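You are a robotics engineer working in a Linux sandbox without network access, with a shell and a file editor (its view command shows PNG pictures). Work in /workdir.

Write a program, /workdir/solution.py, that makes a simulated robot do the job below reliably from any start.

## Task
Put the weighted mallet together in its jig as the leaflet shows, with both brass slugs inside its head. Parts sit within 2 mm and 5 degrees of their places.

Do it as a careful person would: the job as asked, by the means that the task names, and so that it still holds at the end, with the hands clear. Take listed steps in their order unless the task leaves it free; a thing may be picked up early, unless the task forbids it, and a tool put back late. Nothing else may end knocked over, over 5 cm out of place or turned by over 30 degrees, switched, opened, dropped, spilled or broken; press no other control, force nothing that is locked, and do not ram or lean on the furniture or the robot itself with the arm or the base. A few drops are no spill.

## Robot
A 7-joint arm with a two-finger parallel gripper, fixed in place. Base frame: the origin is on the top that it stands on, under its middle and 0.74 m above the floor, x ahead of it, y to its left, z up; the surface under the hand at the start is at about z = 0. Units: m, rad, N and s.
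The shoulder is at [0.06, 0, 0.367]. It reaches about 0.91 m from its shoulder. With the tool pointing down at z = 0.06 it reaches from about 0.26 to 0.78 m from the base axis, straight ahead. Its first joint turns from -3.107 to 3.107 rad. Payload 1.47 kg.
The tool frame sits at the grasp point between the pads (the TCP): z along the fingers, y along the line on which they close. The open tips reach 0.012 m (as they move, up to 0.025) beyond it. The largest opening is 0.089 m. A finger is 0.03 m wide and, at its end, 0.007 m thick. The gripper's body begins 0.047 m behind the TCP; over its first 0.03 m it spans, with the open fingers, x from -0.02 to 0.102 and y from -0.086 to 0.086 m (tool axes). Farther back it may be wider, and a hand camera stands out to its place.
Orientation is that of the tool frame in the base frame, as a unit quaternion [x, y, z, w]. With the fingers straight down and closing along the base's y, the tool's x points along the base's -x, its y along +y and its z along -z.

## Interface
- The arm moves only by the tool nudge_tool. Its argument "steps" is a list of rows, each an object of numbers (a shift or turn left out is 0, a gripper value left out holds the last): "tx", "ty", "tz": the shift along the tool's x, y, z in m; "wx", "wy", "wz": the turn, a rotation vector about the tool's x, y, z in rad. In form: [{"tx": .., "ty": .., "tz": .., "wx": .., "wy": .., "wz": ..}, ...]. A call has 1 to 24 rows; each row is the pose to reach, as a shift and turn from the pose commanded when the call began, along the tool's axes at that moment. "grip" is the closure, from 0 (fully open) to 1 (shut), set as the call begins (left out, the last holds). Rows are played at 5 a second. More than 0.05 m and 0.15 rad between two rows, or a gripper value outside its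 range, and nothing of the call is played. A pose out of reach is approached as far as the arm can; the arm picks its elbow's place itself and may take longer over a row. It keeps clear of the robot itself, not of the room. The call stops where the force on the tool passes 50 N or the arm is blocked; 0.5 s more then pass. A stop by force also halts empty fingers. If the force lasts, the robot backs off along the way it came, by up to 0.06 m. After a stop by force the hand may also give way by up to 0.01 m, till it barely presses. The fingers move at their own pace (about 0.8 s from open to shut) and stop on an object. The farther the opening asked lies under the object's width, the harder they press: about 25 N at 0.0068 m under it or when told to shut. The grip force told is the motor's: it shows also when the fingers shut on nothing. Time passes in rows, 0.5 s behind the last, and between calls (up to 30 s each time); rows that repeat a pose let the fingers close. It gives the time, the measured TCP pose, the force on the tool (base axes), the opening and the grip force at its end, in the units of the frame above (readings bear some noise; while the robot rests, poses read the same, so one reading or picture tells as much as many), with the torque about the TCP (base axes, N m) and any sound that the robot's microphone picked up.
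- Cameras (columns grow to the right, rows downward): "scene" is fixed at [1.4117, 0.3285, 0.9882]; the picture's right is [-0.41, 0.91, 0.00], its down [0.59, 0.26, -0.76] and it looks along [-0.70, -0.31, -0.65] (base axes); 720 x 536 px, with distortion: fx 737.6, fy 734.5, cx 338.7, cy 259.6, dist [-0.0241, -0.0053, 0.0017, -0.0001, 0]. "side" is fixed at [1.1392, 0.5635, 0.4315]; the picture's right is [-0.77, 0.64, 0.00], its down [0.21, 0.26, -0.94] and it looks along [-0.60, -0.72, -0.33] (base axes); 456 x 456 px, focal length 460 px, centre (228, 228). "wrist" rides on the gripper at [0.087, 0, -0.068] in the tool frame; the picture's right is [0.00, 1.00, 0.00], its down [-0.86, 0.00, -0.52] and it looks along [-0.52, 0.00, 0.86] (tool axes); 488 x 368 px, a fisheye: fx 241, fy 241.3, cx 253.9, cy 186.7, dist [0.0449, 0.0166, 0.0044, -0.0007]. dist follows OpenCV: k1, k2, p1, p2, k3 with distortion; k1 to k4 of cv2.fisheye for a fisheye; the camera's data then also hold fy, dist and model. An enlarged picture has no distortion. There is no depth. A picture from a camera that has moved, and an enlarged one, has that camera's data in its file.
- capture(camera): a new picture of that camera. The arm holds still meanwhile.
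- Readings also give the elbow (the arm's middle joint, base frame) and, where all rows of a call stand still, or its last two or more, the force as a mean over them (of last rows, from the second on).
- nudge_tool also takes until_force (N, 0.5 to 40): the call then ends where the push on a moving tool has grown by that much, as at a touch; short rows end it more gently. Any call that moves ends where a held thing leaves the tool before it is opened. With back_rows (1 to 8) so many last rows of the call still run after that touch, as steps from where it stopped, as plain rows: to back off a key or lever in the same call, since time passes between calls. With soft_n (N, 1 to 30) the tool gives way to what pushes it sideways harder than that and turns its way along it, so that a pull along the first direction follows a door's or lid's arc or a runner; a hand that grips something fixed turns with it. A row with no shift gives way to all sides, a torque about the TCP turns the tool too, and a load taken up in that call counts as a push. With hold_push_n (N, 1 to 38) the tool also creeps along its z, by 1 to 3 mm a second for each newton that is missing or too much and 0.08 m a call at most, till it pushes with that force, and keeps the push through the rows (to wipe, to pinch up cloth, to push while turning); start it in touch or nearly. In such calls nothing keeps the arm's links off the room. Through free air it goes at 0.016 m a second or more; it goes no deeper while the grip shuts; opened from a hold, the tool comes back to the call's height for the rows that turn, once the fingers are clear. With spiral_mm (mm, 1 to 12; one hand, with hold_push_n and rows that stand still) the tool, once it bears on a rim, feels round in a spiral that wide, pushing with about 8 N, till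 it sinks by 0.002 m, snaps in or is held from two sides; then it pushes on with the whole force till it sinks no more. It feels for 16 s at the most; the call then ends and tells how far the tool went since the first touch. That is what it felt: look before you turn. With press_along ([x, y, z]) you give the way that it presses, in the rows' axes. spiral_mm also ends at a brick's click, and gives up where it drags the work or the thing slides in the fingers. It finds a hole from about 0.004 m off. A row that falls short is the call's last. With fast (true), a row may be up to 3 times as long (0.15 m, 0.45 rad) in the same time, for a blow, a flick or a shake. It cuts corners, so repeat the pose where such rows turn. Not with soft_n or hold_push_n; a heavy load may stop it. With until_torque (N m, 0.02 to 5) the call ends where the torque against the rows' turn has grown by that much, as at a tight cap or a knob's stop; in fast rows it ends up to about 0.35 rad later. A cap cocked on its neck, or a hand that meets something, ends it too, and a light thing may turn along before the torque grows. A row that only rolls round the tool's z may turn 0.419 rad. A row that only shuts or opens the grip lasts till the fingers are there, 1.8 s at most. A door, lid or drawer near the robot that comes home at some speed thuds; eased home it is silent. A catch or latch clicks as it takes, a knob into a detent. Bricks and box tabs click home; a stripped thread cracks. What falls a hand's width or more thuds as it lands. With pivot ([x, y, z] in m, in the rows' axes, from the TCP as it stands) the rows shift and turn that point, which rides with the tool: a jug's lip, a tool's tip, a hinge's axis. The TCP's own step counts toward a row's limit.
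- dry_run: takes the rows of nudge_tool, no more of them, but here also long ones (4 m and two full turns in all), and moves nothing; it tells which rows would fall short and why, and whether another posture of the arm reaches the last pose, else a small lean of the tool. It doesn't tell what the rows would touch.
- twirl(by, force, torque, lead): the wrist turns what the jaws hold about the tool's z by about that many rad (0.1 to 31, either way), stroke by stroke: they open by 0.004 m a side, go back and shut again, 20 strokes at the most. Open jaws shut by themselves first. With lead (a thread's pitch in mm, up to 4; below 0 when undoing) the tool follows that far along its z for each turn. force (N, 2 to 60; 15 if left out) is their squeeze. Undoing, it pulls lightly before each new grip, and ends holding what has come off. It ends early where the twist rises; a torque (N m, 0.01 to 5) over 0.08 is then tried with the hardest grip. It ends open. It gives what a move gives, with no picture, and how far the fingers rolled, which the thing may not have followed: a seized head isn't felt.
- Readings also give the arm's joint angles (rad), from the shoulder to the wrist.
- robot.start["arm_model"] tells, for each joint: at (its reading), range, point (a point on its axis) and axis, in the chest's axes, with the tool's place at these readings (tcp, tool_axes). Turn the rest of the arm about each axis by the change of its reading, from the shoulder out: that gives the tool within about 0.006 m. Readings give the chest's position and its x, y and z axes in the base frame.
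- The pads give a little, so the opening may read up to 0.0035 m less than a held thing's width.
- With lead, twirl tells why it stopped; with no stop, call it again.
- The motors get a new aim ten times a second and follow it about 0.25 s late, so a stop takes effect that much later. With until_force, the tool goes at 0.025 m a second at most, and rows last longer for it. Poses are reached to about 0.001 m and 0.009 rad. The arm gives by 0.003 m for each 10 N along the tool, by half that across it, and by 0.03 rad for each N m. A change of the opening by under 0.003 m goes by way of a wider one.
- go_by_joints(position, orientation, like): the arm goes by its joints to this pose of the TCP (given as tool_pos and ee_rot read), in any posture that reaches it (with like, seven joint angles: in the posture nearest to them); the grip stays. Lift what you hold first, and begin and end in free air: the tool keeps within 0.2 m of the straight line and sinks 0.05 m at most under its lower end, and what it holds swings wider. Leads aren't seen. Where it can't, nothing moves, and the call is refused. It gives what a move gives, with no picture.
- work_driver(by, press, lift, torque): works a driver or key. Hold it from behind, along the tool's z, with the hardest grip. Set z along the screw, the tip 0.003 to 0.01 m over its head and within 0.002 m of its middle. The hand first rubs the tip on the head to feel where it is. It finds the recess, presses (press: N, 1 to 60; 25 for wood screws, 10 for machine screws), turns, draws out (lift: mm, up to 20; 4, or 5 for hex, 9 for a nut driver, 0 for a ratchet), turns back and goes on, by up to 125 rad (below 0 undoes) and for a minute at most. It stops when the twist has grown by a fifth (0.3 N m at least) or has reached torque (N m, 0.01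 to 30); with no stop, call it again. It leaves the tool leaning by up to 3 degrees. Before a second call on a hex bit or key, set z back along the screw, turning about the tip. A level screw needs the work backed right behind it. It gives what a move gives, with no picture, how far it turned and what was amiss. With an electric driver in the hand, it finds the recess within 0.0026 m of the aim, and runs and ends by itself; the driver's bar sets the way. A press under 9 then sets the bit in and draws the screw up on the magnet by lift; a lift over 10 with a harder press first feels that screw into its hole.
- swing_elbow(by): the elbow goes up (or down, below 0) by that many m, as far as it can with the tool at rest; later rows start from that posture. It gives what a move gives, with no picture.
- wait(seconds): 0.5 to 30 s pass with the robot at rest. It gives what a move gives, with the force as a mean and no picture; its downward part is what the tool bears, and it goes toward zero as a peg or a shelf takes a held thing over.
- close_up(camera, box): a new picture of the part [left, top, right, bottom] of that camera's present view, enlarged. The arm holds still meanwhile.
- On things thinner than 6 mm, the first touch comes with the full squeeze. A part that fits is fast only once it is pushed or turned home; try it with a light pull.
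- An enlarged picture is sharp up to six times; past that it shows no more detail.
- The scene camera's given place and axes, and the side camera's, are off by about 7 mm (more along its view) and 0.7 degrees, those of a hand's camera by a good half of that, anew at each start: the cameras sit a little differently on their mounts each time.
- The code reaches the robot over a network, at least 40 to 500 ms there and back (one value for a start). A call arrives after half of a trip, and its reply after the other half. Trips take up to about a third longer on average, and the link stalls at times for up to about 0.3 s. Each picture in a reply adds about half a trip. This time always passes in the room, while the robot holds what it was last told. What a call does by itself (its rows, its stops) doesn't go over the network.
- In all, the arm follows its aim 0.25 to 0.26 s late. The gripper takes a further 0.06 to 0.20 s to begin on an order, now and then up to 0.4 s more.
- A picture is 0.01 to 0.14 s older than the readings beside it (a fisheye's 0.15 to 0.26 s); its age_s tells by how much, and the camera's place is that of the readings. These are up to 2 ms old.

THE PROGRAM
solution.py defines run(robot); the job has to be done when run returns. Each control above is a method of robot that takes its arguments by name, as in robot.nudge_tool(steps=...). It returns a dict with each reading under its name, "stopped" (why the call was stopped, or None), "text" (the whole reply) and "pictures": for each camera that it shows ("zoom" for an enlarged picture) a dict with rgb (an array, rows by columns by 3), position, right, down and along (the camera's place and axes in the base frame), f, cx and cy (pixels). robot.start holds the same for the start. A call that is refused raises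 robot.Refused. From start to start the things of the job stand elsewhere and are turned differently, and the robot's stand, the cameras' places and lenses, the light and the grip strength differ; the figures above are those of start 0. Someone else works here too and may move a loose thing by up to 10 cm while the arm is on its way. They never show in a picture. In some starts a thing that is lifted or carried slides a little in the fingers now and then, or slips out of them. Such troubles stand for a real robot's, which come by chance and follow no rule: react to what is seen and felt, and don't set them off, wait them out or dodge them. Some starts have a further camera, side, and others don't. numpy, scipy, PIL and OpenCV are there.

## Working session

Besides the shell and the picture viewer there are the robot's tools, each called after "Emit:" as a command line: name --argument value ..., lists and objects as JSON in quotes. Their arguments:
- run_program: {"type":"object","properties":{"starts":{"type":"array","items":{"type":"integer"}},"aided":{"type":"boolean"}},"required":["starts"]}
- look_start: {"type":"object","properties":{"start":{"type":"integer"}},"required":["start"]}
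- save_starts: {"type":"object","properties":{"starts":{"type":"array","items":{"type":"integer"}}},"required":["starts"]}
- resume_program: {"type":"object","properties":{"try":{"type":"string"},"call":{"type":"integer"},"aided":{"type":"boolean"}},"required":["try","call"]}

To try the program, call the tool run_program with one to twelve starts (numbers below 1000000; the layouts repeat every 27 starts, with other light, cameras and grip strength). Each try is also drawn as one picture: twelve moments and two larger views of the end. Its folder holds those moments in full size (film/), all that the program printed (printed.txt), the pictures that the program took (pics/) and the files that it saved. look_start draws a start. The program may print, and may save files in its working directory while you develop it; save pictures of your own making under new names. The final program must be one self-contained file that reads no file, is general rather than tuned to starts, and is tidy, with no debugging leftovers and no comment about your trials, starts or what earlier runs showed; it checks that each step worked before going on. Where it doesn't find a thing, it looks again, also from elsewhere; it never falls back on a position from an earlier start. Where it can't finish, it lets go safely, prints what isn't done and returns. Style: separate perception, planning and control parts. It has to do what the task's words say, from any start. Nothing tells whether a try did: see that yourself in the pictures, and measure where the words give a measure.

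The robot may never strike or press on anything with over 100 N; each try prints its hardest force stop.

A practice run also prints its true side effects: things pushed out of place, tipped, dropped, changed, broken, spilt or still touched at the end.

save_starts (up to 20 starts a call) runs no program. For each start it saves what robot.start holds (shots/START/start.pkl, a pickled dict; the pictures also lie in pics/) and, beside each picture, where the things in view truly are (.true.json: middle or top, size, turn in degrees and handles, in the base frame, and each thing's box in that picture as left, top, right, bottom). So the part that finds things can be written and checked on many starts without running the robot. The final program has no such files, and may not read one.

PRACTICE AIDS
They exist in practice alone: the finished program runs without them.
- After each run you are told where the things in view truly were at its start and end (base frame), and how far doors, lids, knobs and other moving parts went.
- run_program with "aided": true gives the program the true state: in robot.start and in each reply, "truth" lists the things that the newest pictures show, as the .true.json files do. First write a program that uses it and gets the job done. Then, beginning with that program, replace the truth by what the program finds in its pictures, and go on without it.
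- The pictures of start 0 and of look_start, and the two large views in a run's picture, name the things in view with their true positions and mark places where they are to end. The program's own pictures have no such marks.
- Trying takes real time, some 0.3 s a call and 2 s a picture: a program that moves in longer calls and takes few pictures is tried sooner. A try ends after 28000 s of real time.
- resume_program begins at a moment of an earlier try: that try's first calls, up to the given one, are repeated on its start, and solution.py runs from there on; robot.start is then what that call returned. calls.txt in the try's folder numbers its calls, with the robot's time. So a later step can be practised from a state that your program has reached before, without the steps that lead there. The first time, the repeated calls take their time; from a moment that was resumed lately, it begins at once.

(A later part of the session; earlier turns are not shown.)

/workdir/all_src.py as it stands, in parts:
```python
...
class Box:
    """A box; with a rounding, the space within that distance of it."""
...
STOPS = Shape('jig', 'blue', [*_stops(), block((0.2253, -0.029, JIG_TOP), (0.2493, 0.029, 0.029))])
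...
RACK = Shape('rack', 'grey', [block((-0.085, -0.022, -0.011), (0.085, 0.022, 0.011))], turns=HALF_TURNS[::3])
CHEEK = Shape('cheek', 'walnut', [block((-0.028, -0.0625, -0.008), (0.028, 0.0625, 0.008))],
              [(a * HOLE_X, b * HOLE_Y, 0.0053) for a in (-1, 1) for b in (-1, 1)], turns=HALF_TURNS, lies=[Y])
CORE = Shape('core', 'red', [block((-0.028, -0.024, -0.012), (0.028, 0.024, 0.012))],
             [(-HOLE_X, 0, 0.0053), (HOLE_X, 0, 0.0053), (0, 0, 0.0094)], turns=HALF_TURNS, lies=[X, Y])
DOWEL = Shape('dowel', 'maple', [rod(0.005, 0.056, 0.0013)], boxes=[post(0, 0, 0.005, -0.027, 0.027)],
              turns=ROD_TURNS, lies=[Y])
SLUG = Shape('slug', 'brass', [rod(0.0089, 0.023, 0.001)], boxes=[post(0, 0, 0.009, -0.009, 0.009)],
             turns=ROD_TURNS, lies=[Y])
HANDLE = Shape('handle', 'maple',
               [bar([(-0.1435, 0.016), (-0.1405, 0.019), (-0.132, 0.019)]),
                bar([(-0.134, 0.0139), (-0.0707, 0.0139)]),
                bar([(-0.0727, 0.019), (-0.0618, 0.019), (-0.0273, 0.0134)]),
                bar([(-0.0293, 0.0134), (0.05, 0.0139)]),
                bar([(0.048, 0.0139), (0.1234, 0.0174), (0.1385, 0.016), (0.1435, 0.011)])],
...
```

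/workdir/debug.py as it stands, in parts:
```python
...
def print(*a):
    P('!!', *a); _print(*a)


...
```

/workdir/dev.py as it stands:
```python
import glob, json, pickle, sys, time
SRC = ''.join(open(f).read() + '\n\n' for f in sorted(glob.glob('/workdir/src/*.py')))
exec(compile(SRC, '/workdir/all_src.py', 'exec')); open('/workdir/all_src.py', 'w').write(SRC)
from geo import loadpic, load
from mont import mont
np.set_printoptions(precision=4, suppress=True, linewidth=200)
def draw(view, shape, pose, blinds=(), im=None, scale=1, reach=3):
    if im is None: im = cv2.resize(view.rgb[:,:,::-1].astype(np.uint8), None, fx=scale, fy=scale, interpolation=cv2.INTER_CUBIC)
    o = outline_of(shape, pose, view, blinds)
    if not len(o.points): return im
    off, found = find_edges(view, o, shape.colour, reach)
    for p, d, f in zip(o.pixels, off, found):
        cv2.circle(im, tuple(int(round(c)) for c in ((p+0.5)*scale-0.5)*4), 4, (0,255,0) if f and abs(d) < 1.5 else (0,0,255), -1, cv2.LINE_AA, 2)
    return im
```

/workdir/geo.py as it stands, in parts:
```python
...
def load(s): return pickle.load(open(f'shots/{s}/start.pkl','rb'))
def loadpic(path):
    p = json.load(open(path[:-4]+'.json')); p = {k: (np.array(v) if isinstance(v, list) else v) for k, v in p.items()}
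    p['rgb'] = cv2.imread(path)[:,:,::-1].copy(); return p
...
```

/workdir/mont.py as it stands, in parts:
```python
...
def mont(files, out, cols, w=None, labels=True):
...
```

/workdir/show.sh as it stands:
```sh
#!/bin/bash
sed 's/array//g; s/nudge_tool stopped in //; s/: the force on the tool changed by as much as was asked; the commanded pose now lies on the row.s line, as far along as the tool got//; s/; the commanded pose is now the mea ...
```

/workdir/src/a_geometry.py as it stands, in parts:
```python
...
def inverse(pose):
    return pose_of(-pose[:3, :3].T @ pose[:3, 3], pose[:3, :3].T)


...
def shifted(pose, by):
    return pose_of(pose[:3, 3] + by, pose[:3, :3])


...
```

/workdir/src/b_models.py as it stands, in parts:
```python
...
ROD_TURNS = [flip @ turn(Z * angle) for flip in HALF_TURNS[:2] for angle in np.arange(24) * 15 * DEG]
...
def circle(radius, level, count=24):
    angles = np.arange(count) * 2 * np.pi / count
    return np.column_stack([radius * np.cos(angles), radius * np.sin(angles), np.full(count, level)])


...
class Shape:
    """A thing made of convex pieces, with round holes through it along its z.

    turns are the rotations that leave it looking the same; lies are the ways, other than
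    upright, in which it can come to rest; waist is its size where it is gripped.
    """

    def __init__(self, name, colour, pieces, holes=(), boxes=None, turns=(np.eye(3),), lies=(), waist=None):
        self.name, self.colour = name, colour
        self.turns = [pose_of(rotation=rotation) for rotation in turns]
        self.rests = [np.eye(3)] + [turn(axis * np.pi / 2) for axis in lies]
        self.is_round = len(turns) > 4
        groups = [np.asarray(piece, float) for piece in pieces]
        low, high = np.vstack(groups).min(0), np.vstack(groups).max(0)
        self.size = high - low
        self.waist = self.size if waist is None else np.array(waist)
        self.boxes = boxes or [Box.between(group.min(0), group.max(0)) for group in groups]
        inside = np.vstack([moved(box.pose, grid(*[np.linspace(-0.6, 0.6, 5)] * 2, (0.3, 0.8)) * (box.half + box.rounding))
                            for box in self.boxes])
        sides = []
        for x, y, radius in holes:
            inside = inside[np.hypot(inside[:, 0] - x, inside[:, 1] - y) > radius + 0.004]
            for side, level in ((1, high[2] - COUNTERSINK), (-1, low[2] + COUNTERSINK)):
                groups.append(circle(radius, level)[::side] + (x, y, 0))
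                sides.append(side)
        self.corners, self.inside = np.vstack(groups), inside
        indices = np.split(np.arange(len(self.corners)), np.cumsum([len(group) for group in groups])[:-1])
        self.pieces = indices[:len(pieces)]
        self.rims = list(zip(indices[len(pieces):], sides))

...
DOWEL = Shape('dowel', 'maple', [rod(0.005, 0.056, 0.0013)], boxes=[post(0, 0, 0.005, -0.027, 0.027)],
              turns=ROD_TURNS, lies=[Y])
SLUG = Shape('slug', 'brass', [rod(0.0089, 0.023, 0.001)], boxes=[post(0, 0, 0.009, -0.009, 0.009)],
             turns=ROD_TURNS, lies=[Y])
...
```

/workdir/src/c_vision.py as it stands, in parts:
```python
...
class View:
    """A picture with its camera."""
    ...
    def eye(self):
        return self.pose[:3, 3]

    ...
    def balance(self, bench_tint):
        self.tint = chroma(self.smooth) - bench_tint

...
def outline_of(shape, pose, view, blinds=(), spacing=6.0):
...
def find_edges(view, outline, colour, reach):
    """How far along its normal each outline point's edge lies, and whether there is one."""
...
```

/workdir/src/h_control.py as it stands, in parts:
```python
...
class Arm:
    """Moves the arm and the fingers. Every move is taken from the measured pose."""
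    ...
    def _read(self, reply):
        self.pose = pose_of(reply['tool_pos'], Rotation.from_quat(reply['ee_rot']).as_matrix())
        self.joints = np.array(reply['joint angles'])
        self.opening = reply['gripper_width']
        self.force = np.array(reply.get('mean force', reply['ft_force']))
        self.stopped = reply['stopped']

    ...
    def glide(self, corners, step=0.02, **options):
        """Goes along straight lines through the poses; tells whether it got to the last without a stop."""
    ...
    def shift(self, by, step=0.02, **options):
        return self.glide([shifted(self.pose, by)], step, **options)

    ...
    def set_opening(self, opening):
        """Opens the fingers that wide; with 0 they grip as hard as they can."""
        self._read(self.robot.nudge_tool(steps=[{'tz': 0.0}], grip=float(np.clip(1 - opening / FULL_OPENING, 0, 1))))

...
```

```bash
cd /workdir && ls runs/011_start5/pics | sed -n '1,400p' | grep png | tr '\n' ' ' | cut -c1-2500; echo; cat mont.py; sed -n 1,40p geo.py | head -50
```

```text
000_scene.png 000_side.png 000_wrist.png 005_wrist.png 006_zoom.png 007_zoom.png 008_zoom.png 009_zoom.png 010_zoom.png 011_zoom.png 012_zoom.png 013_zoom.png 014_zoom.png 020_wrist.png 021_zoom.png 022_zoom.png 026_wrist.png 027_zoom.png 031_wrist.png 032_zoom.png 033_zoom.png 037_wrist.png 038_zoom.png 042_wrist.png 043_zoom.png 046_wrist.png 047_zoom.png 054_wrist.png 055_zoom.png 067_zoom.png 068_wrist.png 070_zoom.png 071_wrist.png 077_zoom.png 082_wrist.png 083_zoom.png 095_zoom.png 097_zoom.png 103_zoom.png 108_wrist.png 109_zoom.png 120_zoom.png 122_zoom.png 128_zoom.png 132_wrist.png 133_zoom.png 144_zoom.png 147_zoom.png 154_zoom.png 157_zoom.png 164_zoom.png 167_zoom.png 172_zoom.png 178_wrist.png 179_zoom.png 189_zoom.png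 191_zoom.png 197_zoom.png 202_wrist.png 203_zoom.png 215_zoom.png 217_zoom.png 224_zoom.png 229_wrist.png 230_zoom.png 240_zoom.png 242_zoom.png 249_zoom.png 254_wrist.png 255_zoom.png 265_zoom.png 267_zoom.png 273_zoom.png 278_wrist.png 279_zoom.png 280_wrist.png 281_zoom.png 285_wrist.png 286_zoom.png 287_wrist.png 288_zoom.png 293_wrist.png 294_zoom.png 295_wrist.png 296_zoom.png 300_wrist.png 301_zoom.png 302_wrist.png 303_zoom.png 307_wrist.png 308_zoom.png 309_wrist.png 310_zoom.png 314_wrist.png 315_zoom.png 316_wrist.png 317_zoom.png 322_wrist.png 323_zoom.png 324_wrist.png 325_zoom.png 329_wrist.png 330_zoom.png 332_wrist.png 333_zoom.png 337_wrist.png 338_zoom.png 339_wrist.png 340_zoom.png 344_wrist.png 346_zoom.png 347_wrist.png 348_zoom.png 352_wrist.png 353_zoom.png 354_wrist.png 355_zoom.png 359_wrist.png 360_zoom.png 361_wrist.png 362_zoom.png 366_wrist.png 367_zoom.png 368_wrist.png 369_zoom.png 374_wrist.png 375_zoom.png 376_wrist.png 377_zoom.png 381_wrist.png 382_zoom.png 383_wrist.png 384_zoom.png 388_wrist.png 389_zoom.png 391_wrist.png 392_zoom.png 396_wrist.png 397_zoom.png 398_wrist.png 399_zoom.png 404_wrist.png 405_zoom.png 406_wrist.png 407_zoom.png 411_wrist.png 412_zoom.png 413_wrist.png 414_zoom.png 418_wrist.png 419_zoom.png 420_wrist.png 421_zoom.png 425_wrist.png 426_zoom.png 427_wrist.png 428_zoom.png 433_wrist.png 434_zoom.png 435_wrist.png 436_zoom.png 440_wrist.png 441_zoom.png 442_wrist.png 443_zoom.png 447_wrist.png 448_zoom.png 450_wrist.png 451_zoom.png 455_wrist.png 456_zoom.png 457_wrist.png 458_zoom.png 462_wrist.png 463_zoom.png 464_wrist.png 465_zoom.png 470_wrist.png 471_zoom.png 472_wrist.png 473_zoom.png 477_wrist.png 478_zoom.png 479_wrist.png 480_zoom.png 484_wrist.png 485_zo

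import sys, cv2, numpy as np
def mont(files, out, cols, w=None, labels=True):
    ims = [cv2.imread(f) if isinstance(f, str) else f for f in files]
    if w: ims = [cv2.resize(i, (w, int(i.shape[0]*w/i.shape[1])), interpolation=cv2.INTER_AREA if w < i.shape[1] else cv2.INTER_CUBIC) for i in ims]
    H = max(i.shape[0] for i in ims); W = max(i.shape[1] for i in ims)
    rows = (len(ims)+cols-1)//cols
    M = np.zeros((rows*H, cols*W, 3), np.uint8)
    for k, i in enumerate(ims):
        y, x = k//cols*H, k%cols*W
        M[y:y+i.shape[0], x:x+i.shape[1]] = i
        if labels and isinstance(files[k], str):
            p = files[k].split('/')
            cv2.putText(M, (p[-3] if p[0]=='shots' else '') + ' ' + p[-1][:-4], (x+3, y+14), 0, 0.45, (0,255,255), 1)
    cv2.imwrite(out, M)
if __name__ == '__main__':
    mont(sys.argv[4:], sys.argv[1], int(sys.argv[2]), int(sys.argv[3]) or None)
import numpy as np, cv2, pickle, json
def proj(p, X):
    X = np.atleast_2d(X) - p['position']
    R = np.array([p['right'], p['down'], p['along']])
    c = X @ R.T
    fx = p['f']; fy = p.get('fy', fx)
    x, y = c[:,0]/c[:,2], c[:,1]/c[:,2]
    m = p.get('model')
    if m == 'radial':
        k1,k2,p1,p2,k3 = p['dist']; r2 = x*x+y*y
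        d = 1+k1*r2+k2*r2**2+k3*r2**3
        x, y = x*d+2*p1*x*y+p2*(r2+2*x*x), y*d+p1*(r2+2*y*y)+2*p2*x*y
    elif m == 'fisheye':
        r = np.hypot(c[:,0], c[:,1]); th = np.arctan2(r, c[:,2]); k = p['dist']
        td = th*(1+k[0]*th**2+k[1]*th**4+k[2]*th**6+k[3]*th**8)
        x, y = c[:,0]*td/np.maximum(r,1e-9), c[:,1]*td/np.maximum(r,1e-9)
    return np.c_[fx*x+p['cx'], fy*y+p['cy']]
def ortho(p, z, x0, x1, y0, y1, res):
    xs = np.arange(x0, x1, res); ys = np.arange(y1, y0, -res)
    X, Y = np.meshgrid(xs, ys)
    uv = proj(p, np.c_[X.ravel(), Y.ravel(), np.full(X.size, z)]).astype(np.float32)
    return cv2.remap(p['rgb'][:,:,::-1].copy(), uv[:,0].reshape(X.shape), uv[:,1].reshape(X.shape), cv2.INTER_LINEAR)
def load(s): return pickle.load(open(f'shots/{s}/start.pkl','rb'))
def loadpic(path):
    p = json.load(open(path[:-4]+'.json')); p = {k: (np.array(v) if isinstance(v, list) else v) for k, v in p.items()}
    p['rgb'] = cv2.imread(path)[:,:,::-1].copy(); return p
def ortho2(p, c, yaw, z, x0, x1, y0, y1, res, grid=0.01):
    xs = np.arange(x0, x1, res); ys = np.arange(y1, y0, -res)
    X, Y = np.meshgrid(xs, ys); a = np.radians(yaw)
    W = np.c_[c[0]+np.cos(a)*X.ravel()-np.sin(a)*Y.ravel(), c[1]+np.sin(a)*X.ravel()+np.cos(a)*Y.ravel(), np.full(X.size, z)]
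    uv = proj(p, W).astype(np.float32)
    im = cv2.remap(p['rgb'][:,:,::-1].copy(), uv[:,0].reshape(X.shape), uv[:,1].reshape(X.shape), cv2.INTER_CUBIC)
    ov = im.copy()
    for k in range(int(np.ceil(x0/grid)), int(x1/grid)+1):
        u = int(round((k*grid-x0)/res)); cv2.line(ov, (u,0), (u,len(ys)), (0,255,255) if k%5 else (0,0,255), 1)
    for k in range(int(np.ceil(y0/grid)), int(y1/grid)+1):
        v = int(round((y1-k*grid)/res)); cv2.line(ov, (0,v), (len(xs),v), (0,255,255) if k%5 else (0,0,255), 1)
    return cv2.addWeighted(im, .7, ov, .3, 0)
```

```bash
cd /workdir && cat > relog.py <<'E'
from dev import *
import os
class Run:
    def __init__(s, name):
        s.dir = f'/workdir/runs/{name}'; s.log = pickle.load(open(s.dir + '/log.pkl', 'rb'))
        s.meta = {f: json.load(open(f[:-4] + '.json')) for f in sorted(glob.glob(s.dir + '/pics/*.png')) if os.path.exists(f[:-4] + '.json')}
    def views(s, e):
        out = []
        for given, pose, blinds, focal in e['views']:
            f = min(s.meta, key=lambda f: np.linalg.norm(np.array(s.meta[f]['position']) - given[:3, 3]) + np.linalg.norm(np.array(s.meta[f]['along']) - given[:3, 2]) + abs(s.meta[f]['f'] - focal[0]) * 1e-3)
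            v = View(loadpic(f), blinds=[Box(*b) for b in blinds]); v.pose = pose; v.balance(e['tint']); v.file = f; v.is_enlarged = 'zoom' in f; v.camera = 'wrist'
            out.append(v)
        return out
SH = {s.name: s for s in (CHEEK, CORE, DOWEL, SLUG, HANDLE, STOPS, RACK)}
E
cat > t_slug.py <<'E'
from relog import *
r = Run('011_start5')
es = [e for e in r.log if e['shape'] == 'slug']
es = es[:5] + es[-4:-1]
ims = []
for e in es:
    v = r.views(e)[0]; print(e['tag'], e['n'], v.file)
    ims.append(draw(v, SLUG, e['pose']))
mont(ims, 'v/slug.png', 4, 400)
E
python3 t_slug.py
```

```text
measure 220 /workdir/runs/011_start5/pics/255_zoom.png
held 229 /workdir/runs/011_start5/pics/265_zoom.png
held 231 /workdir/runs/011_start5/pics/267_zoom.png
seated 236 /workdir/runs/011_start5/pics/267_zoom.png
measure 242 /workdir/runs/011_start5/pics/279_zoom.png
measure 676 /workdir/runs/011_start5/pics/698_zoom.png
held 686 /workdir/runs/011_start5/pics/737_zoom.png
held 688 /workdir/runs/011_start5/pics/739_zoom.png
```

View /workdir/v/slug.png

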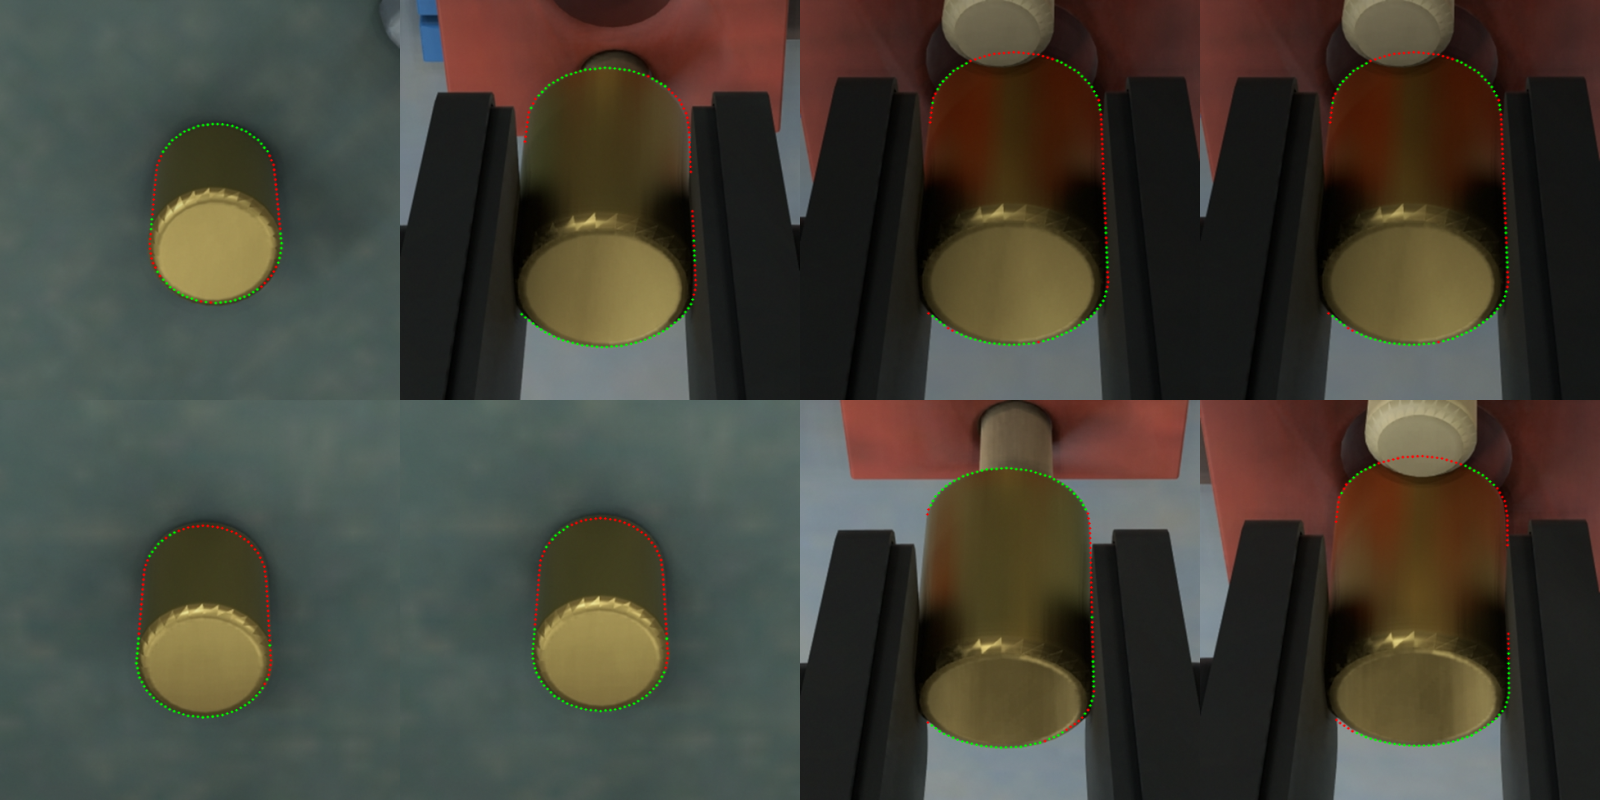

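```bash
cd /workdir && cat src/a_geometry.py src/b_models.py src/h_control.py > exp_head.py && cat exp_head.py > solution.py && cat >> solution.py <<'E'

np.set_printoptions(precision=1, suppress=True)
def run(robot):
    arm = Arm(robot)
    arm.shift(-Z*0.024, 0.002, until_force=6)
    def regrip():
        arm.set_opening(0.016); arm.glide([home]) if home is not None else 0; arm.set_opening(0)
    home = None
    regrip(); home = arm.pose.copy()
    tx, ty = home[:3,0], home[:3,1]
    for name, opt in (('f15', dict(until_force=15)), ('soft', dict(until_force=15, soft_n=1)), ('spiral', None)):
        for ax, d in (('x',1), ('x',-1.6), ('y',1), ('y',-1.6), ('x', 2.4)):
            off = (tx if ax == 'x' else ty) * d * 1e-3
            arm.glide([shifted(home, Z*0.02)], 0.006)
            arm.glide([shifted(home, Z*0.02 + off)], 0.006)
            t0 = robot.wait(seconds=0.5)['time']
            if opt:
                arm.shift(-Z*0.019, 0.002, **opt); txt = (arm.stopped or '')[:30]
            else:
                arm.shift(-Z*0.008, 0.002, until_force=3)
                r = robot.nudge_tool(steps=[{'tz':0.0}]*2, hold_push_n=8, spiral_mm=3); arm._read(r); txt = r['text'][:230]
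            t1 = robot.wait(seconds=0.5)['time']
            print(name, ax, d, 'at', (inverse(home) @ arm.pose)[:3,3]*1e3, 'F', arm.force, 't %.1f' % (t1-t0), txt.replace('\n', ' '))
            if arm.pose[2,3] - home[2,3] > 0.012:
                arm.glide([shifted(home, Z*0.02)], 0.006)
                arm.glide([home], 0.002, until_force=15)
                if arm.pose[2,3] - home[2,3] > 0.012: print('lost'); return
            regrip()
E
```

```text
(no output)
```

Emit:
resume_program --try "011_start5" --call 81

```text
start 5: the program ran to its end; ended at 217 s after 82 calls; force stops 0; side effects: ml dowel0 is still touched; picture: runs/012_start5/film.png
truly, at the start (base frame, m): mallet cheek middle [0.534, 0.365, 0.008], turned 71.0 degrees; mallet cheek middle [0.643, 0.235, 0.008], turned 165.0 degrees; mallet core middle [0.674, 0.371, 0.012], turned 150.0 degrees; brass slug middle [0.046, 0.275, 0.012], turned -167.0 degrees; mallet core middle [0.739, 0.03, 0.012], turned 138.0 degrees; brass slug middle [0.121, 0.307, 0.012], turned -66.0 degrees; maple dowel middle [0.212, 0.415, 0.033], turned 180.0 degrees; maple dowel middle [0.17, 0.415, 0.033], turned 180.0 degrees; maple dowel middle [0.128, 0.415, 0.033], turned 180.0 degrees; maple dowel middle [0.086, 0.415, 0.033], turned 180.0 degrees; mallet handle middle [0.683, 0.118, 0.012], turned 176.0 degrees; mallet leaflet middle [0.381, -0.076, 0.133], turned -169.0 degrees
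truly, at the end (base frame, m): mallet cheek middle [0.42, 0.225, 0.02], turned 0.0 degrees; mallet cheek middle [0.643, 0.235, 0.008], turned 165.0 degrees; mallet core middle [0.674, 0.371, 0.012], turned 150.0 degrees; brass slug middle [0.046, 0.275, 0.012], turned -167.0 degrees; mallet core middle [0.739, 0.03, 0.012], turned 138.0 degrees; brass slug middle [0.121, 0.307, 0.012], turned -66.0 degrees; maple dowel middle [0.44, 0.266, 0.055], turned 153.0 degrees; maple dowel middle [0.17, 0.415, 0.033], turned 180.0 degrees; maple dowel middle [0.128, 0.415, 0.033], turned 180.0 degrees; maple dowel middle [0.086, 0.415, 0.033], turned 180.0 degrees; mallet handle middle [0.683, 0.118, 0.012], turned 176.0 degrees; dowel rack middle [0.149, 0.415, 0.011], turned 180.0 degrees; mallet leaflet middle [0.381, -0.076, 0.133], turned -169.0 degrees
f15 x 1 at [ 1.   0.4 -2. ] F [-0.5  0.  -0.5] t 3.9 
f15 x -1.6 at [-1.3  0.1 -1. ] F [0.9 0.5 0.1] t 3.9 
f15 y 1 at [-0.   0.8 -1.2] F [ 0.3 -0.4  0.4] t 4.0 
f15 y -1.6 at [ 1.2 -0.5 -1.2] F [ 1.5 -2.6  1.2] t 3.9 
f15 x 2.4 at [ 2.   0.1 -0.8] F [-0.6  0.8  0.7] t 3.9 
soft x 1 at [ 0.1  0.6 -1.4] F [-0.5  0.3 -0.3] t 3.9 
soft x -1.6 at [-0.9 -0.1 -0.5] F [ 1.7  0.2 -0.4] t 3.9 
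soft y 1 at [-0.2  0.5 -0.8] F [-0.1  0.3  0.2] t 3.9 
soft y -1.6 at [ 0.2 -0.1 -0.2] F [ 0.3  0.  -0.1] t 3.9 
soft x 2.4 at [  7.3   0.1 -15.1] F [-0.2 -0.2  0.4] t 3.3 stopped in row 9: the force on
lost
```

```bash
cd /workdir && ./show.sh 011_start0 190 | sed -n '13,40p'; echo; ./show.sh 011_start1 190 | sed -n '13,42p'
```

```text
48 58s measure True sup 0.97 n 431 e 0. 0.5 -0. 
54 70s take cheek True tilt 0 w 56.0 cost 0.1
58 72s held sup 0.84 n 496 -0.4 -0.5 -0.3 -4.5 0.1 6.4 e -0.1 0.9 0.1
59 75s stop row 6: the held thing left the tool F 0.4 -0.8 0.2
61 75s held sup 0.16 n 379 None
61 75s !! lower cheek: the cheek is not to be seen in the hand
63 78s !! lower cheek: the cheek has left the fingers
69 85s measure True sup 0.98 n 422 e -0.4 0.8 -0. 
75 97s take cheek True tilt 20 w 55.9 cost 0.7
79 101s held sup 0.86 n 412 -0.4 0.6 0.1 2.5 0.9 -3.9 e -0.1 -0.2 -0.3
82 103s held sup 0.95 n 422 0. -0.1 0.2 -4.9 2.5 -0.8 e 0.1 -0.3 0.1
84 106s stop row 3 F -0.5 0.5 0.2
85 107s !! lower cheek: the cheek did not go in
90 110s held sup 0.86 n 413 0.2 -0.1 -0.4 1. 2. 1.9 e 0.2 -0.1 0.1
93 113s held sup 0.96 n 422 0. -0.1 0.2 -2.9 -1. -0.6 e 0.1 0.7 -0. 
95 115s stop row 2 F 0.2 0.4 -0.6
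96 116s !! lower cheek: the cheek did not go in
101 120s held sup 0.87 n 415 -0. 0.2 -0.2 -0.1 -0.5 1.6 e 0.6 0.6 -0.2
104 123s held sup 0.95 n 419 0.2 0.1 -0.1 -3.2 -1.3 0. e 0.5 -0.2 0.1
106 125s stop row 3 F -0.4 -1.3 1.7
107 126s !! lower cheek: the cheek did not go in
108 128s !! lower cheek: the cheek cannot be put down as it is held
109 129s !! lower cheek: the cheek cannot be put down as it is held
110 130s !! lower cheek: the cheek cannot be put down as it is held
111 131s !! Stopped: gave up on the lower cheek. Not done: lower cheek front right dowel rear right dowel front left dowel rear left dowel right core left core right slug left slug handle up
111 131s end real 165 cpu 23

49 59s measure True sup 0.98 n 429 e 0.9 -0.8 0. 
55 70s take cheek True tilt 0 w 56.0 cost 0.2
59 74s held sup 0.90 n 462 -0.1 0.6 -0.4 -1.2 -0. 0. e 0.8 -0.8 0.4
62 76s held sup 0.92 n 471 -0.1 -0.1 -0.2 0.4 0.1 0.4 e 0.2 -0.7 0.3
64 80s stop row 9 F -1.5 -1.2 0.4
64 80s release at 0.5 -0.3 20.1 F -1.5 -1.2 0.4 w 56.0
67 84s seated cheek sup 0.99 n 282 -0.2 0.4 -0.1 -1.2 0.3 -1. e 0.4 -0.1 -0.1
72 89s measure True sup 0.97 n 74 e 0.4 -1. 0. 
78 100s take dowel True tilt 0 w 10.3 cost 0.2
81 102s held sup 0.97 n 97 0. 0.8 -0.4 -0.2 1. -0.3 e 0.8 -0.9 0.3
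83 104s held sup 0.98 n 99 -0.2 0.1 -0.1 0.2 1.8 -0.7 e 0.1 -1. 0.2
85 108s stop row 8 F 0.1 0.4 -0.2
86 109s !! front right dowel: the dowel did not go in
90 113s held sup 0.98 n 95 0.1 -0.1 0.1 0.3 -15.2 -0.6 e -0.2 -1. -0.3
92 115s held sup 0.98 n 101 -0. -0.1 0.3 0.4 1. -0.6 e 0.5 -0.6 -0.6
94 118s stop row 7 F -0.7 -0.4 -0.3
95 119s !! front right dowel: the dowel did not go in
99 123s held sup 0.99 n 97 -0.1 -0.1 -0.5 -0.1 -29.7 -0.7 e 0.1 -0.8 0.2
101 125s held sup 0.97 n 97 -0.2 0.2 0.1 0.7 0.4 -0.2 e -0. -0.5 -0.2
103 130s stop row 13 F -0.1 0.1 1.1
103 130s release at -19. -37.9 39.9 F -0.1 0.1 1.1 w 10.3
106 133s seated dowel sup 1.00 n 79 0.8 -0.5 1. -2.1 1.7 0. e 0.8 -0.5 1. 
111 138s measure True sup 0.97 n 74 e 0.2 -1.2 0. 
117 148s take dowel True tilt 0 w 10.1 cost 0.2
120 152s held sup 0.93 n 96 -0.1 1.3 0.5 2.9 17. -0.4 e -0.2 -1.7 -0.7
122 155s held sup 0.93 n 100 0.1 -0.4 0.1 -0.2 -3.9 -0.6 e 0.4 -0.8 -0. 
124 158s stop row 7 F -1.1 -1.0 -1.0
125 159s !! rear right dowel: the dowel did not go in
129 163s held sup 0.95 n 96 -0.3 -0.2 0.2 -1.7 -5.9 -0.5 e -0.2 -1. -0.7
131 165s held sup 0.95 n 99 -0.1 0.1 -0.4 0.2 -0.9 -0.8 e -0.1 -0.8 -1. 
```

```bash
cd /workdir && ./show.sh 011_start1 190 | sed -n '43,52p'; cat runs/011_start1/calls.txt | sed -n '130,145p' | tr '\n' ';'; python3 - <<'E'
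import json
t = json.load(open('/workdir/shots/0/pics/000_scene.true.json'))
print(json.dumps(t)[:1500])
E
```

```text
133 168s stop row 7 F 0.7 0.3 0.1
134 169s !! rear right dowel: the dowel did not go in
138 173s held sup 0.91 n 95 -0. -0.2 0.1 -0.4 -25.7 -0.5 e -0. -0.8 -0.3
140 175s held sup 0.97 n 98 0.1 0.4 -0.3 2. -3.4 -0.3 e -0.5 -1.1 -1. 
142 178s stop row 8 F -0.4 -1.2 0.0
143 179s !! rear right dowel: the dowel did not go in
147 183s held sup 0.92 n 93 -0.2 -0.5 0.4 0.3 -23.9 -0.2 e -0.1 -1.4 -0.4
149 185s held sup 0.97 n 100 0.2 0.2 -0. -1.3 0.1 -0.7 e -0.4 -0.7 -0.5
151 188s stop row 7 F 0.0 0.6 0.5
152 190s !! rear right dowel: the dowel did not go in
130 164.9 s nudge_tool;131 165.0 s close_up;132 166.2 s nudge_tool;133 168.2 s nudge_tool;134 169.2 s nudge_tool;135 170.7 s nudge_tool;136 171.7 s go_by_joints;137 172.8 s wait;138 173.0 s close_up;139 174.8 s nudge_tool;140 174.9 s close_up;141 176.1 s nudge_tool;142 178.4 s nudge_tool;143 179.4 s nudge_tool;144 180.9 s nudge_tool;145 181.9 s go_by_joints;{"time_s": 0.0, "things": [{"name": "mallet cheek", "centre": [0.536, -0.022, 0.008], "size": [0.056, 0.125, 0.016], "yaw": 62.0, "tilt": 0, "foot_top_z": [0.0, 0.016], "box": [321, 313, 392, 366]}, {"name": "mallet cheek", "centre": [0.807, -0.136, 0.008], "size": [0.056, 0.125, 0.016], "yaw": 98.0, "tilt": 0, "foot_top_z": [0.0, 0.016], "box": [195, 393, 257, 466]}, {"name": "mallet core", "centre": [0.736, 0.088, 0.012], "size": [0.056, 0.048, 0.024], "yaw": -143.0, "tilt": 0, "foot_top_z": [0.0, 0.024], "box": [352, 419, 390, 462]}, {"name": "brass slug", "centre": [0.176, 0.063, 0.012], "size": [0.018, 0.018, 0.023], "yaw": 96.0, "tilt": 0, "foot_top_z": [0.0, 0.023], "box": [455, 232, 465, 246]}, {"name": "mallet core", "centre": [0.563, -0.31, 0.012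], "size": [0.056, 0.048, 0.024], "yaw": -51.0, "tilt": 0, "foot_top_z": [0.0, 0.024], "box": [197, 288, 231, 318]}, {"name": "brass slug", "centre": [0.302, -0.272, 0.012], "size": [0.018, 0.018, 0.023], "yaw": 56.0, "tilt": 0, "foot_top_z": [0.0, 0.023], "box": [289, 225, 297, 239]}, {"name": "maple dowel", "centre": [0.172, -0.246, 0.033], "size": [0.01, 0.01, 0.056], "yaw": -180.0, "tilt": 0, "foot_top_z": [0.005, 0.061], "box": [327, 184, 331, 201]}, {"name": "maple dowel", "centre": [0.13, -0.246, 0.033], "size": [0.01, 0.01, 0.056], "yaw": -180.0, "tilt": 0, "foot_top_z": [0.005, 0.061], "box": [334, 175, 339, 192]}, {"name": "maple dowel", "centre": [0.088, -0.246, 0.033], "size": [0.01, 0.01, 0.056], "yaw": -180.0, 
```

View /workdir/runs/011_start1/film.png

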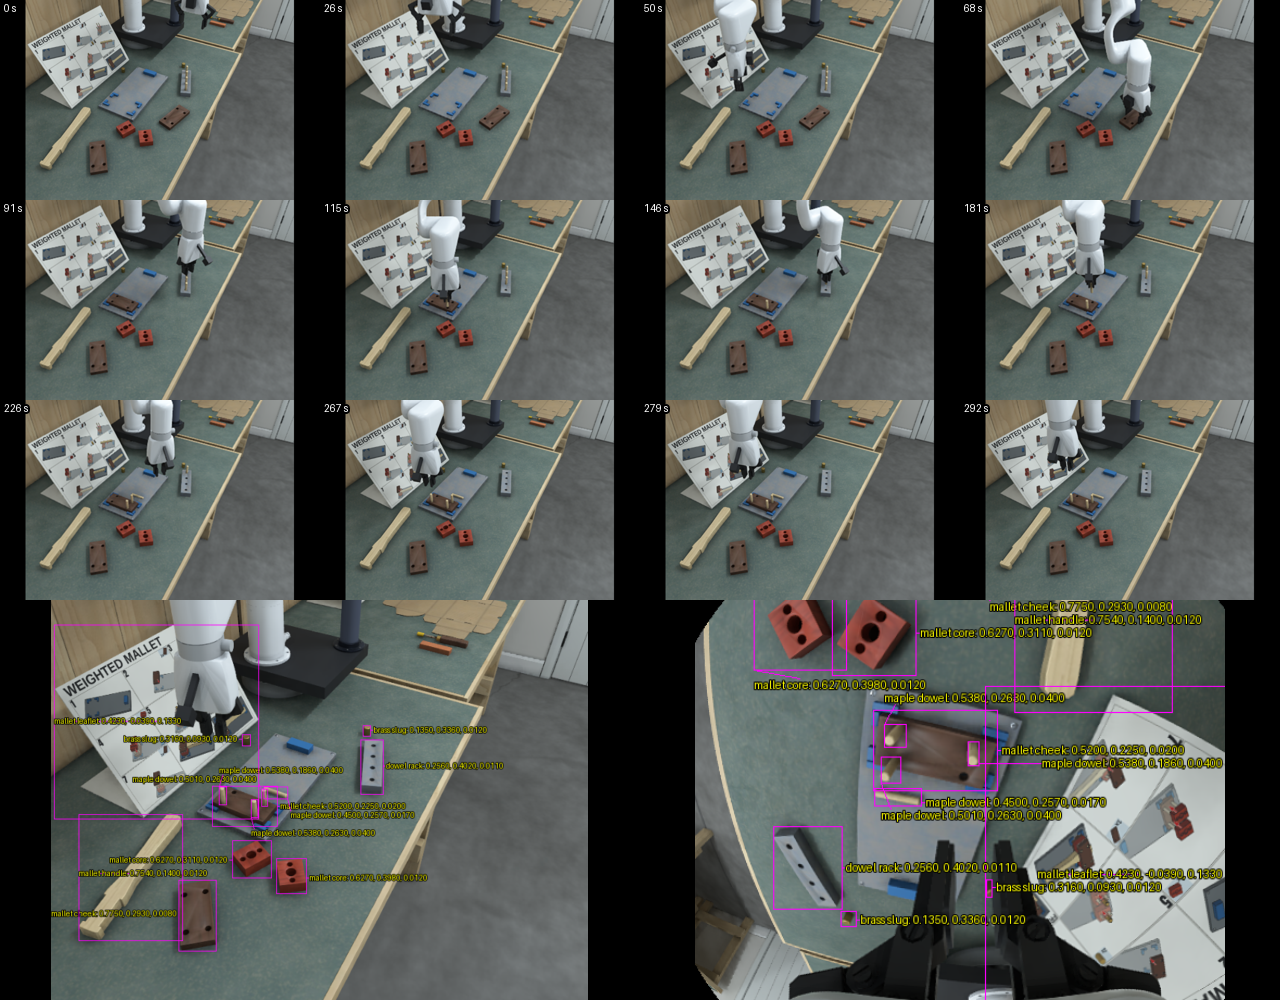

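```bash
cd /workdir && ./show.sh 011_start1 190 | sed -n '53,78p'; cat runs/011_start1/printed.txt | tail -5
```

```text
156 193s held sup 0.96 n 94 -0.4 0.1 0. -0.3 -6.4 -0.5 e -0.2 -1.6 -1. 
158 195s held sup 0.96 n 98 -0. 0. -0.2 -0.9 -2.2 -0.7 e 0.2 -1.3 -0.6
160 200s release at 18.8 -36.8 39.2 F -0.2 -0.6 1.2 w 10.1
163 203s seated dowel sup 1.00 n 77 0.5 -1. 0.1 0.7 -2.9 -0. e 0.6 -1. 0.1
168 208s measure True sup 0.96 n 74 e 0.2 -0.3 0. 
174 218s take dowel True tilt 0 w 10.1 cost 0.2
175 221s stop go_by_joints the held thing left the tool F -0.3 0.2 0.6
175 221s !! front left dowel: the dowel has left the fingers
176 222s stop row 1: the held thing left the tool F -0.2 0.3 1.4
182 228s measure True sup 0.92 n 74 e 0.8 -1.1 0. 
188 240s take dowel True tilt 0 w 9.8 cost 0.4
192 245s held sup 0.91 n 94 0.9 0.9 0.1 2.7 10.7 -0.5 e 0.6 -0.7 0. 
194 248s held sup 0.95 n 99 0.2 0. 0.2 -1.2 0.1 -0.4 e 0.5 -0.1 -0.1
196 251s stop row 8 F 0.2 -0.7 -0.4
197 252s !! front left dowel: the dowel did not go in
201 256s held sup 0.92 n 95 -0.1 -0. -0.1 -0.2 -3.2 -0.5 e 0. -1.2 -0.3
203 258s held sup 0.94 n 98 -0.4 -0.1 -0.3 -1. 1. -0.4 e -0.3 -0.8 0.2
205 262s stop row 13 F 0.1 0.2 1.4
205 262s release at -17.6 39.1 40.2 F 0.1 0.2 1.4 w 9.8
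208 266s seated dowel sup 0.98 n 81 -0.3 -0.6 1.2 0.3 -5.7 -0. e 0.7 -0.6 1.2
213 266s !! rear left dowel: no dowel is to be seen
219 269s !! rear left dowel: no dowel is to be seen
225 272s !! rear left dowel: no dowel is to be seen
232 275s !! rear left dowel: no dowel is to be seen
238 279s !! rear left dowel: no dowel is to be seen
245 282s !! rear left dowel: no dowel is to be seen
rear left dowel: no dowel is to be seen
rear left dowel: no dowel is to be seen
rear left dowel: no dowel is to be seen
rear left dowel: no dowel is to be seen
Stopped: gave up on the rear left dowel. Not done: rear left dowel, right core, left core, right slug, left slug, handle, upper cheek
```

```bash
cd /workdir && cat > t_h.py <<'E'
from relog import *
r = Run('011_start5')
es = [e for e in r.log if e['shape'] == 'handle']
ims = []
for e in es[1:3] + es[-1:]:
    for v in r.views(e): print(e['tag'], e['n'], v.file); ims.append(draw(v, HANDLE, e['pose'], [Box(*b) for b in e['world']]))
for n in (80, 185):
    e = [e for e in r.log if e['n'] == n][0]; ims.append(draw(r.views(e)[0], SH[e['shape']], e['pose']))
mont(ims, 'v/h.png', 4, 400)
E
python3 t_h.py
```

```text
held 709 /workdir/runs/011_start5/pics/759_zoom.png
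held 709 /workdir/runs/011_start5/pics/760_wrist.png
held 712 /workdir/runs/011_start5/pics/762_zoom.png
held 712 /workdir/runs/011_start5/pics/763_wrist.png
seated 729 /workdir/runs/011_start5/pics/780_zoom.png
seated 729 /workdir/runs/011_start5/pics/781_wrist.png
```

View /workdir/v/h.png

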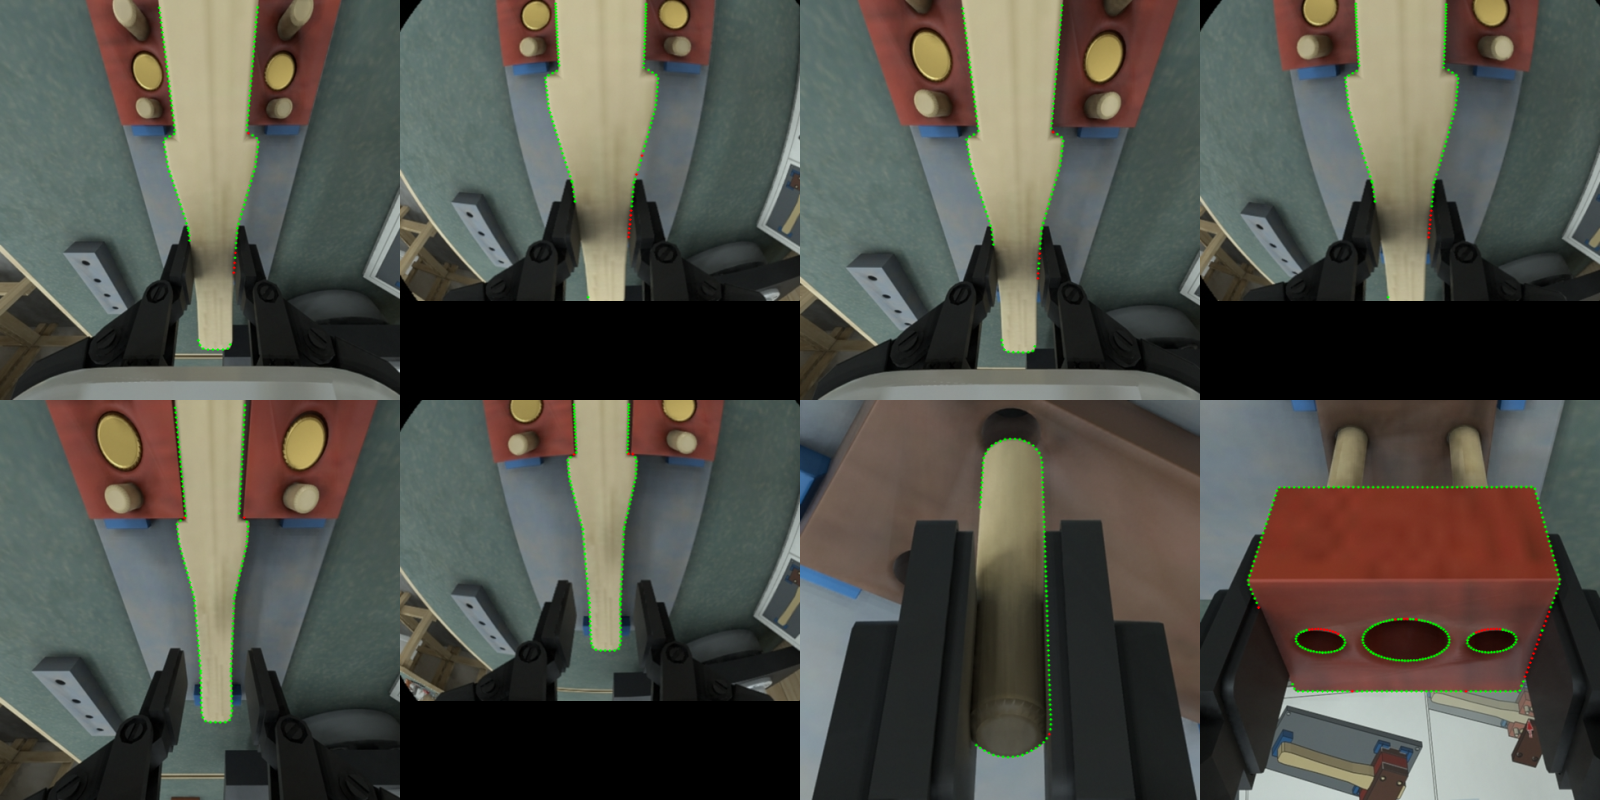

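```bash
cd /workdir && python3 - <<'E'
import re
p='src/b_models.py'; s=open(p).read()
s=s.replace('''    turns are the rotations that leave it looking the same; lies are the ways, other than
    upright, in which it can come to rest; waist is its size where it is gripped.
    """

    def __init__(self, name, colour, pieces, holes=(), boxes=None, turns=(np.eye(3),), lies=(), waist=None):''','''    turns are the rotations that leave it looking the same; lies are the ways, other than
    upright, in which it can come to rest; waist is its size where it is gripped; face is
    the radius of its end faces, if they shine.
    """

    def __init__(self, name, colour, pieces, holes=(), boxes=None, turns=(np.eye(3),), lies=(), waist=None, face=0):''')
s=s.replace('''                sides.append(side)
        self.corners''','''                sides.append(side)
        for side in (1, -1) if face else ():
            groups.append(circle(face, side * high[2])[::side])
            sides.append(side)
        self.corners''')
s=s.replace("turns=ROD_TURNS, lies=[Y])\nHANDLE","turns=ROD_TURNS, lies=[Y], face=0.0078)\nHANDLE")
open(p,'w').write(s)
E
cat > t_slug.py <<'E'
from relog import *
r = Run('011_start5')
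es = [e for e in r.log if e['shape'] == 'slug']
es = es[:3] + es[4:5] + es[-4:-1]
ims = []
for e in es:
    v = r.views(e)[0]
    o = outline_of(SLUG, e['pose'], v); off, found = find_edges(v, o, 'brass', 6)
    pm = v.focal[0] / np.linalg.norm(e['pose'][:3,3] - v.eye) / 1e3
    print(e['tag'], 'px/mm %.1f' % pm, 'rim n', o.is_rim.sum(), found[o.is_rim].mean().round(2), np.percentile(off[found & o.is_rim] / pm, [10,50,90]).round(2) if (found & o.is_rim).any() else '', 'out', found[~o.is_rim].mean().round(2), np.percentile(off[found & ~o.is_rim] / pm, [10,50,90]).round(2))
    ims.append(draw(v, SLUG, e['pose'], reach=6))
ims.append(cv2.imread('runs/011_start5/pics/' + [f for f in sorted(os.listdir('runs/011_start5/pics')) if f.endswith('zoom.png') and int(f[:3]) > 739][0]))
mont(ims, 'v/slug.png', 4, 330)
E
python3 t_slug.py
```

```text
measure px/mm 8.6 rim n 116 0.26 [-0.02  0.21  0.29] out 0.78 [-0.23  0.01  0.2 ]
held px/mm 11.6 rim n 146 0.01 [-0.56 -0.56 -0.56] out 0.79 [-0.24 -0.02  0.05]
held px/mm 12.2 rim n 151 0.01 [-0.53 -0.53 -0.53] out 0.66 [-0.24 -0.02  0.06]
measure px/mm 8.7 rim n 115 0.29 [-0.58 -0.42  0.47] out 0.75 [-0.05  0.09  0.46]
measure px/mm 8.8 rim n 116 0.28 [-0.51 -0.29  0.47] out 0.75 [-0.07  0.05  0.43]
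held px/mm 11.8 rim n 128 0.41 [-0.27  0.31  0.55] out 0.92 [-0.38 -0.02  0.1 ]
held px/mm 12.2 rim n 132 0.18 [-0.47 -0.27 -0.2 ] out 0.63 [-0.15 -0.    0.05]
```

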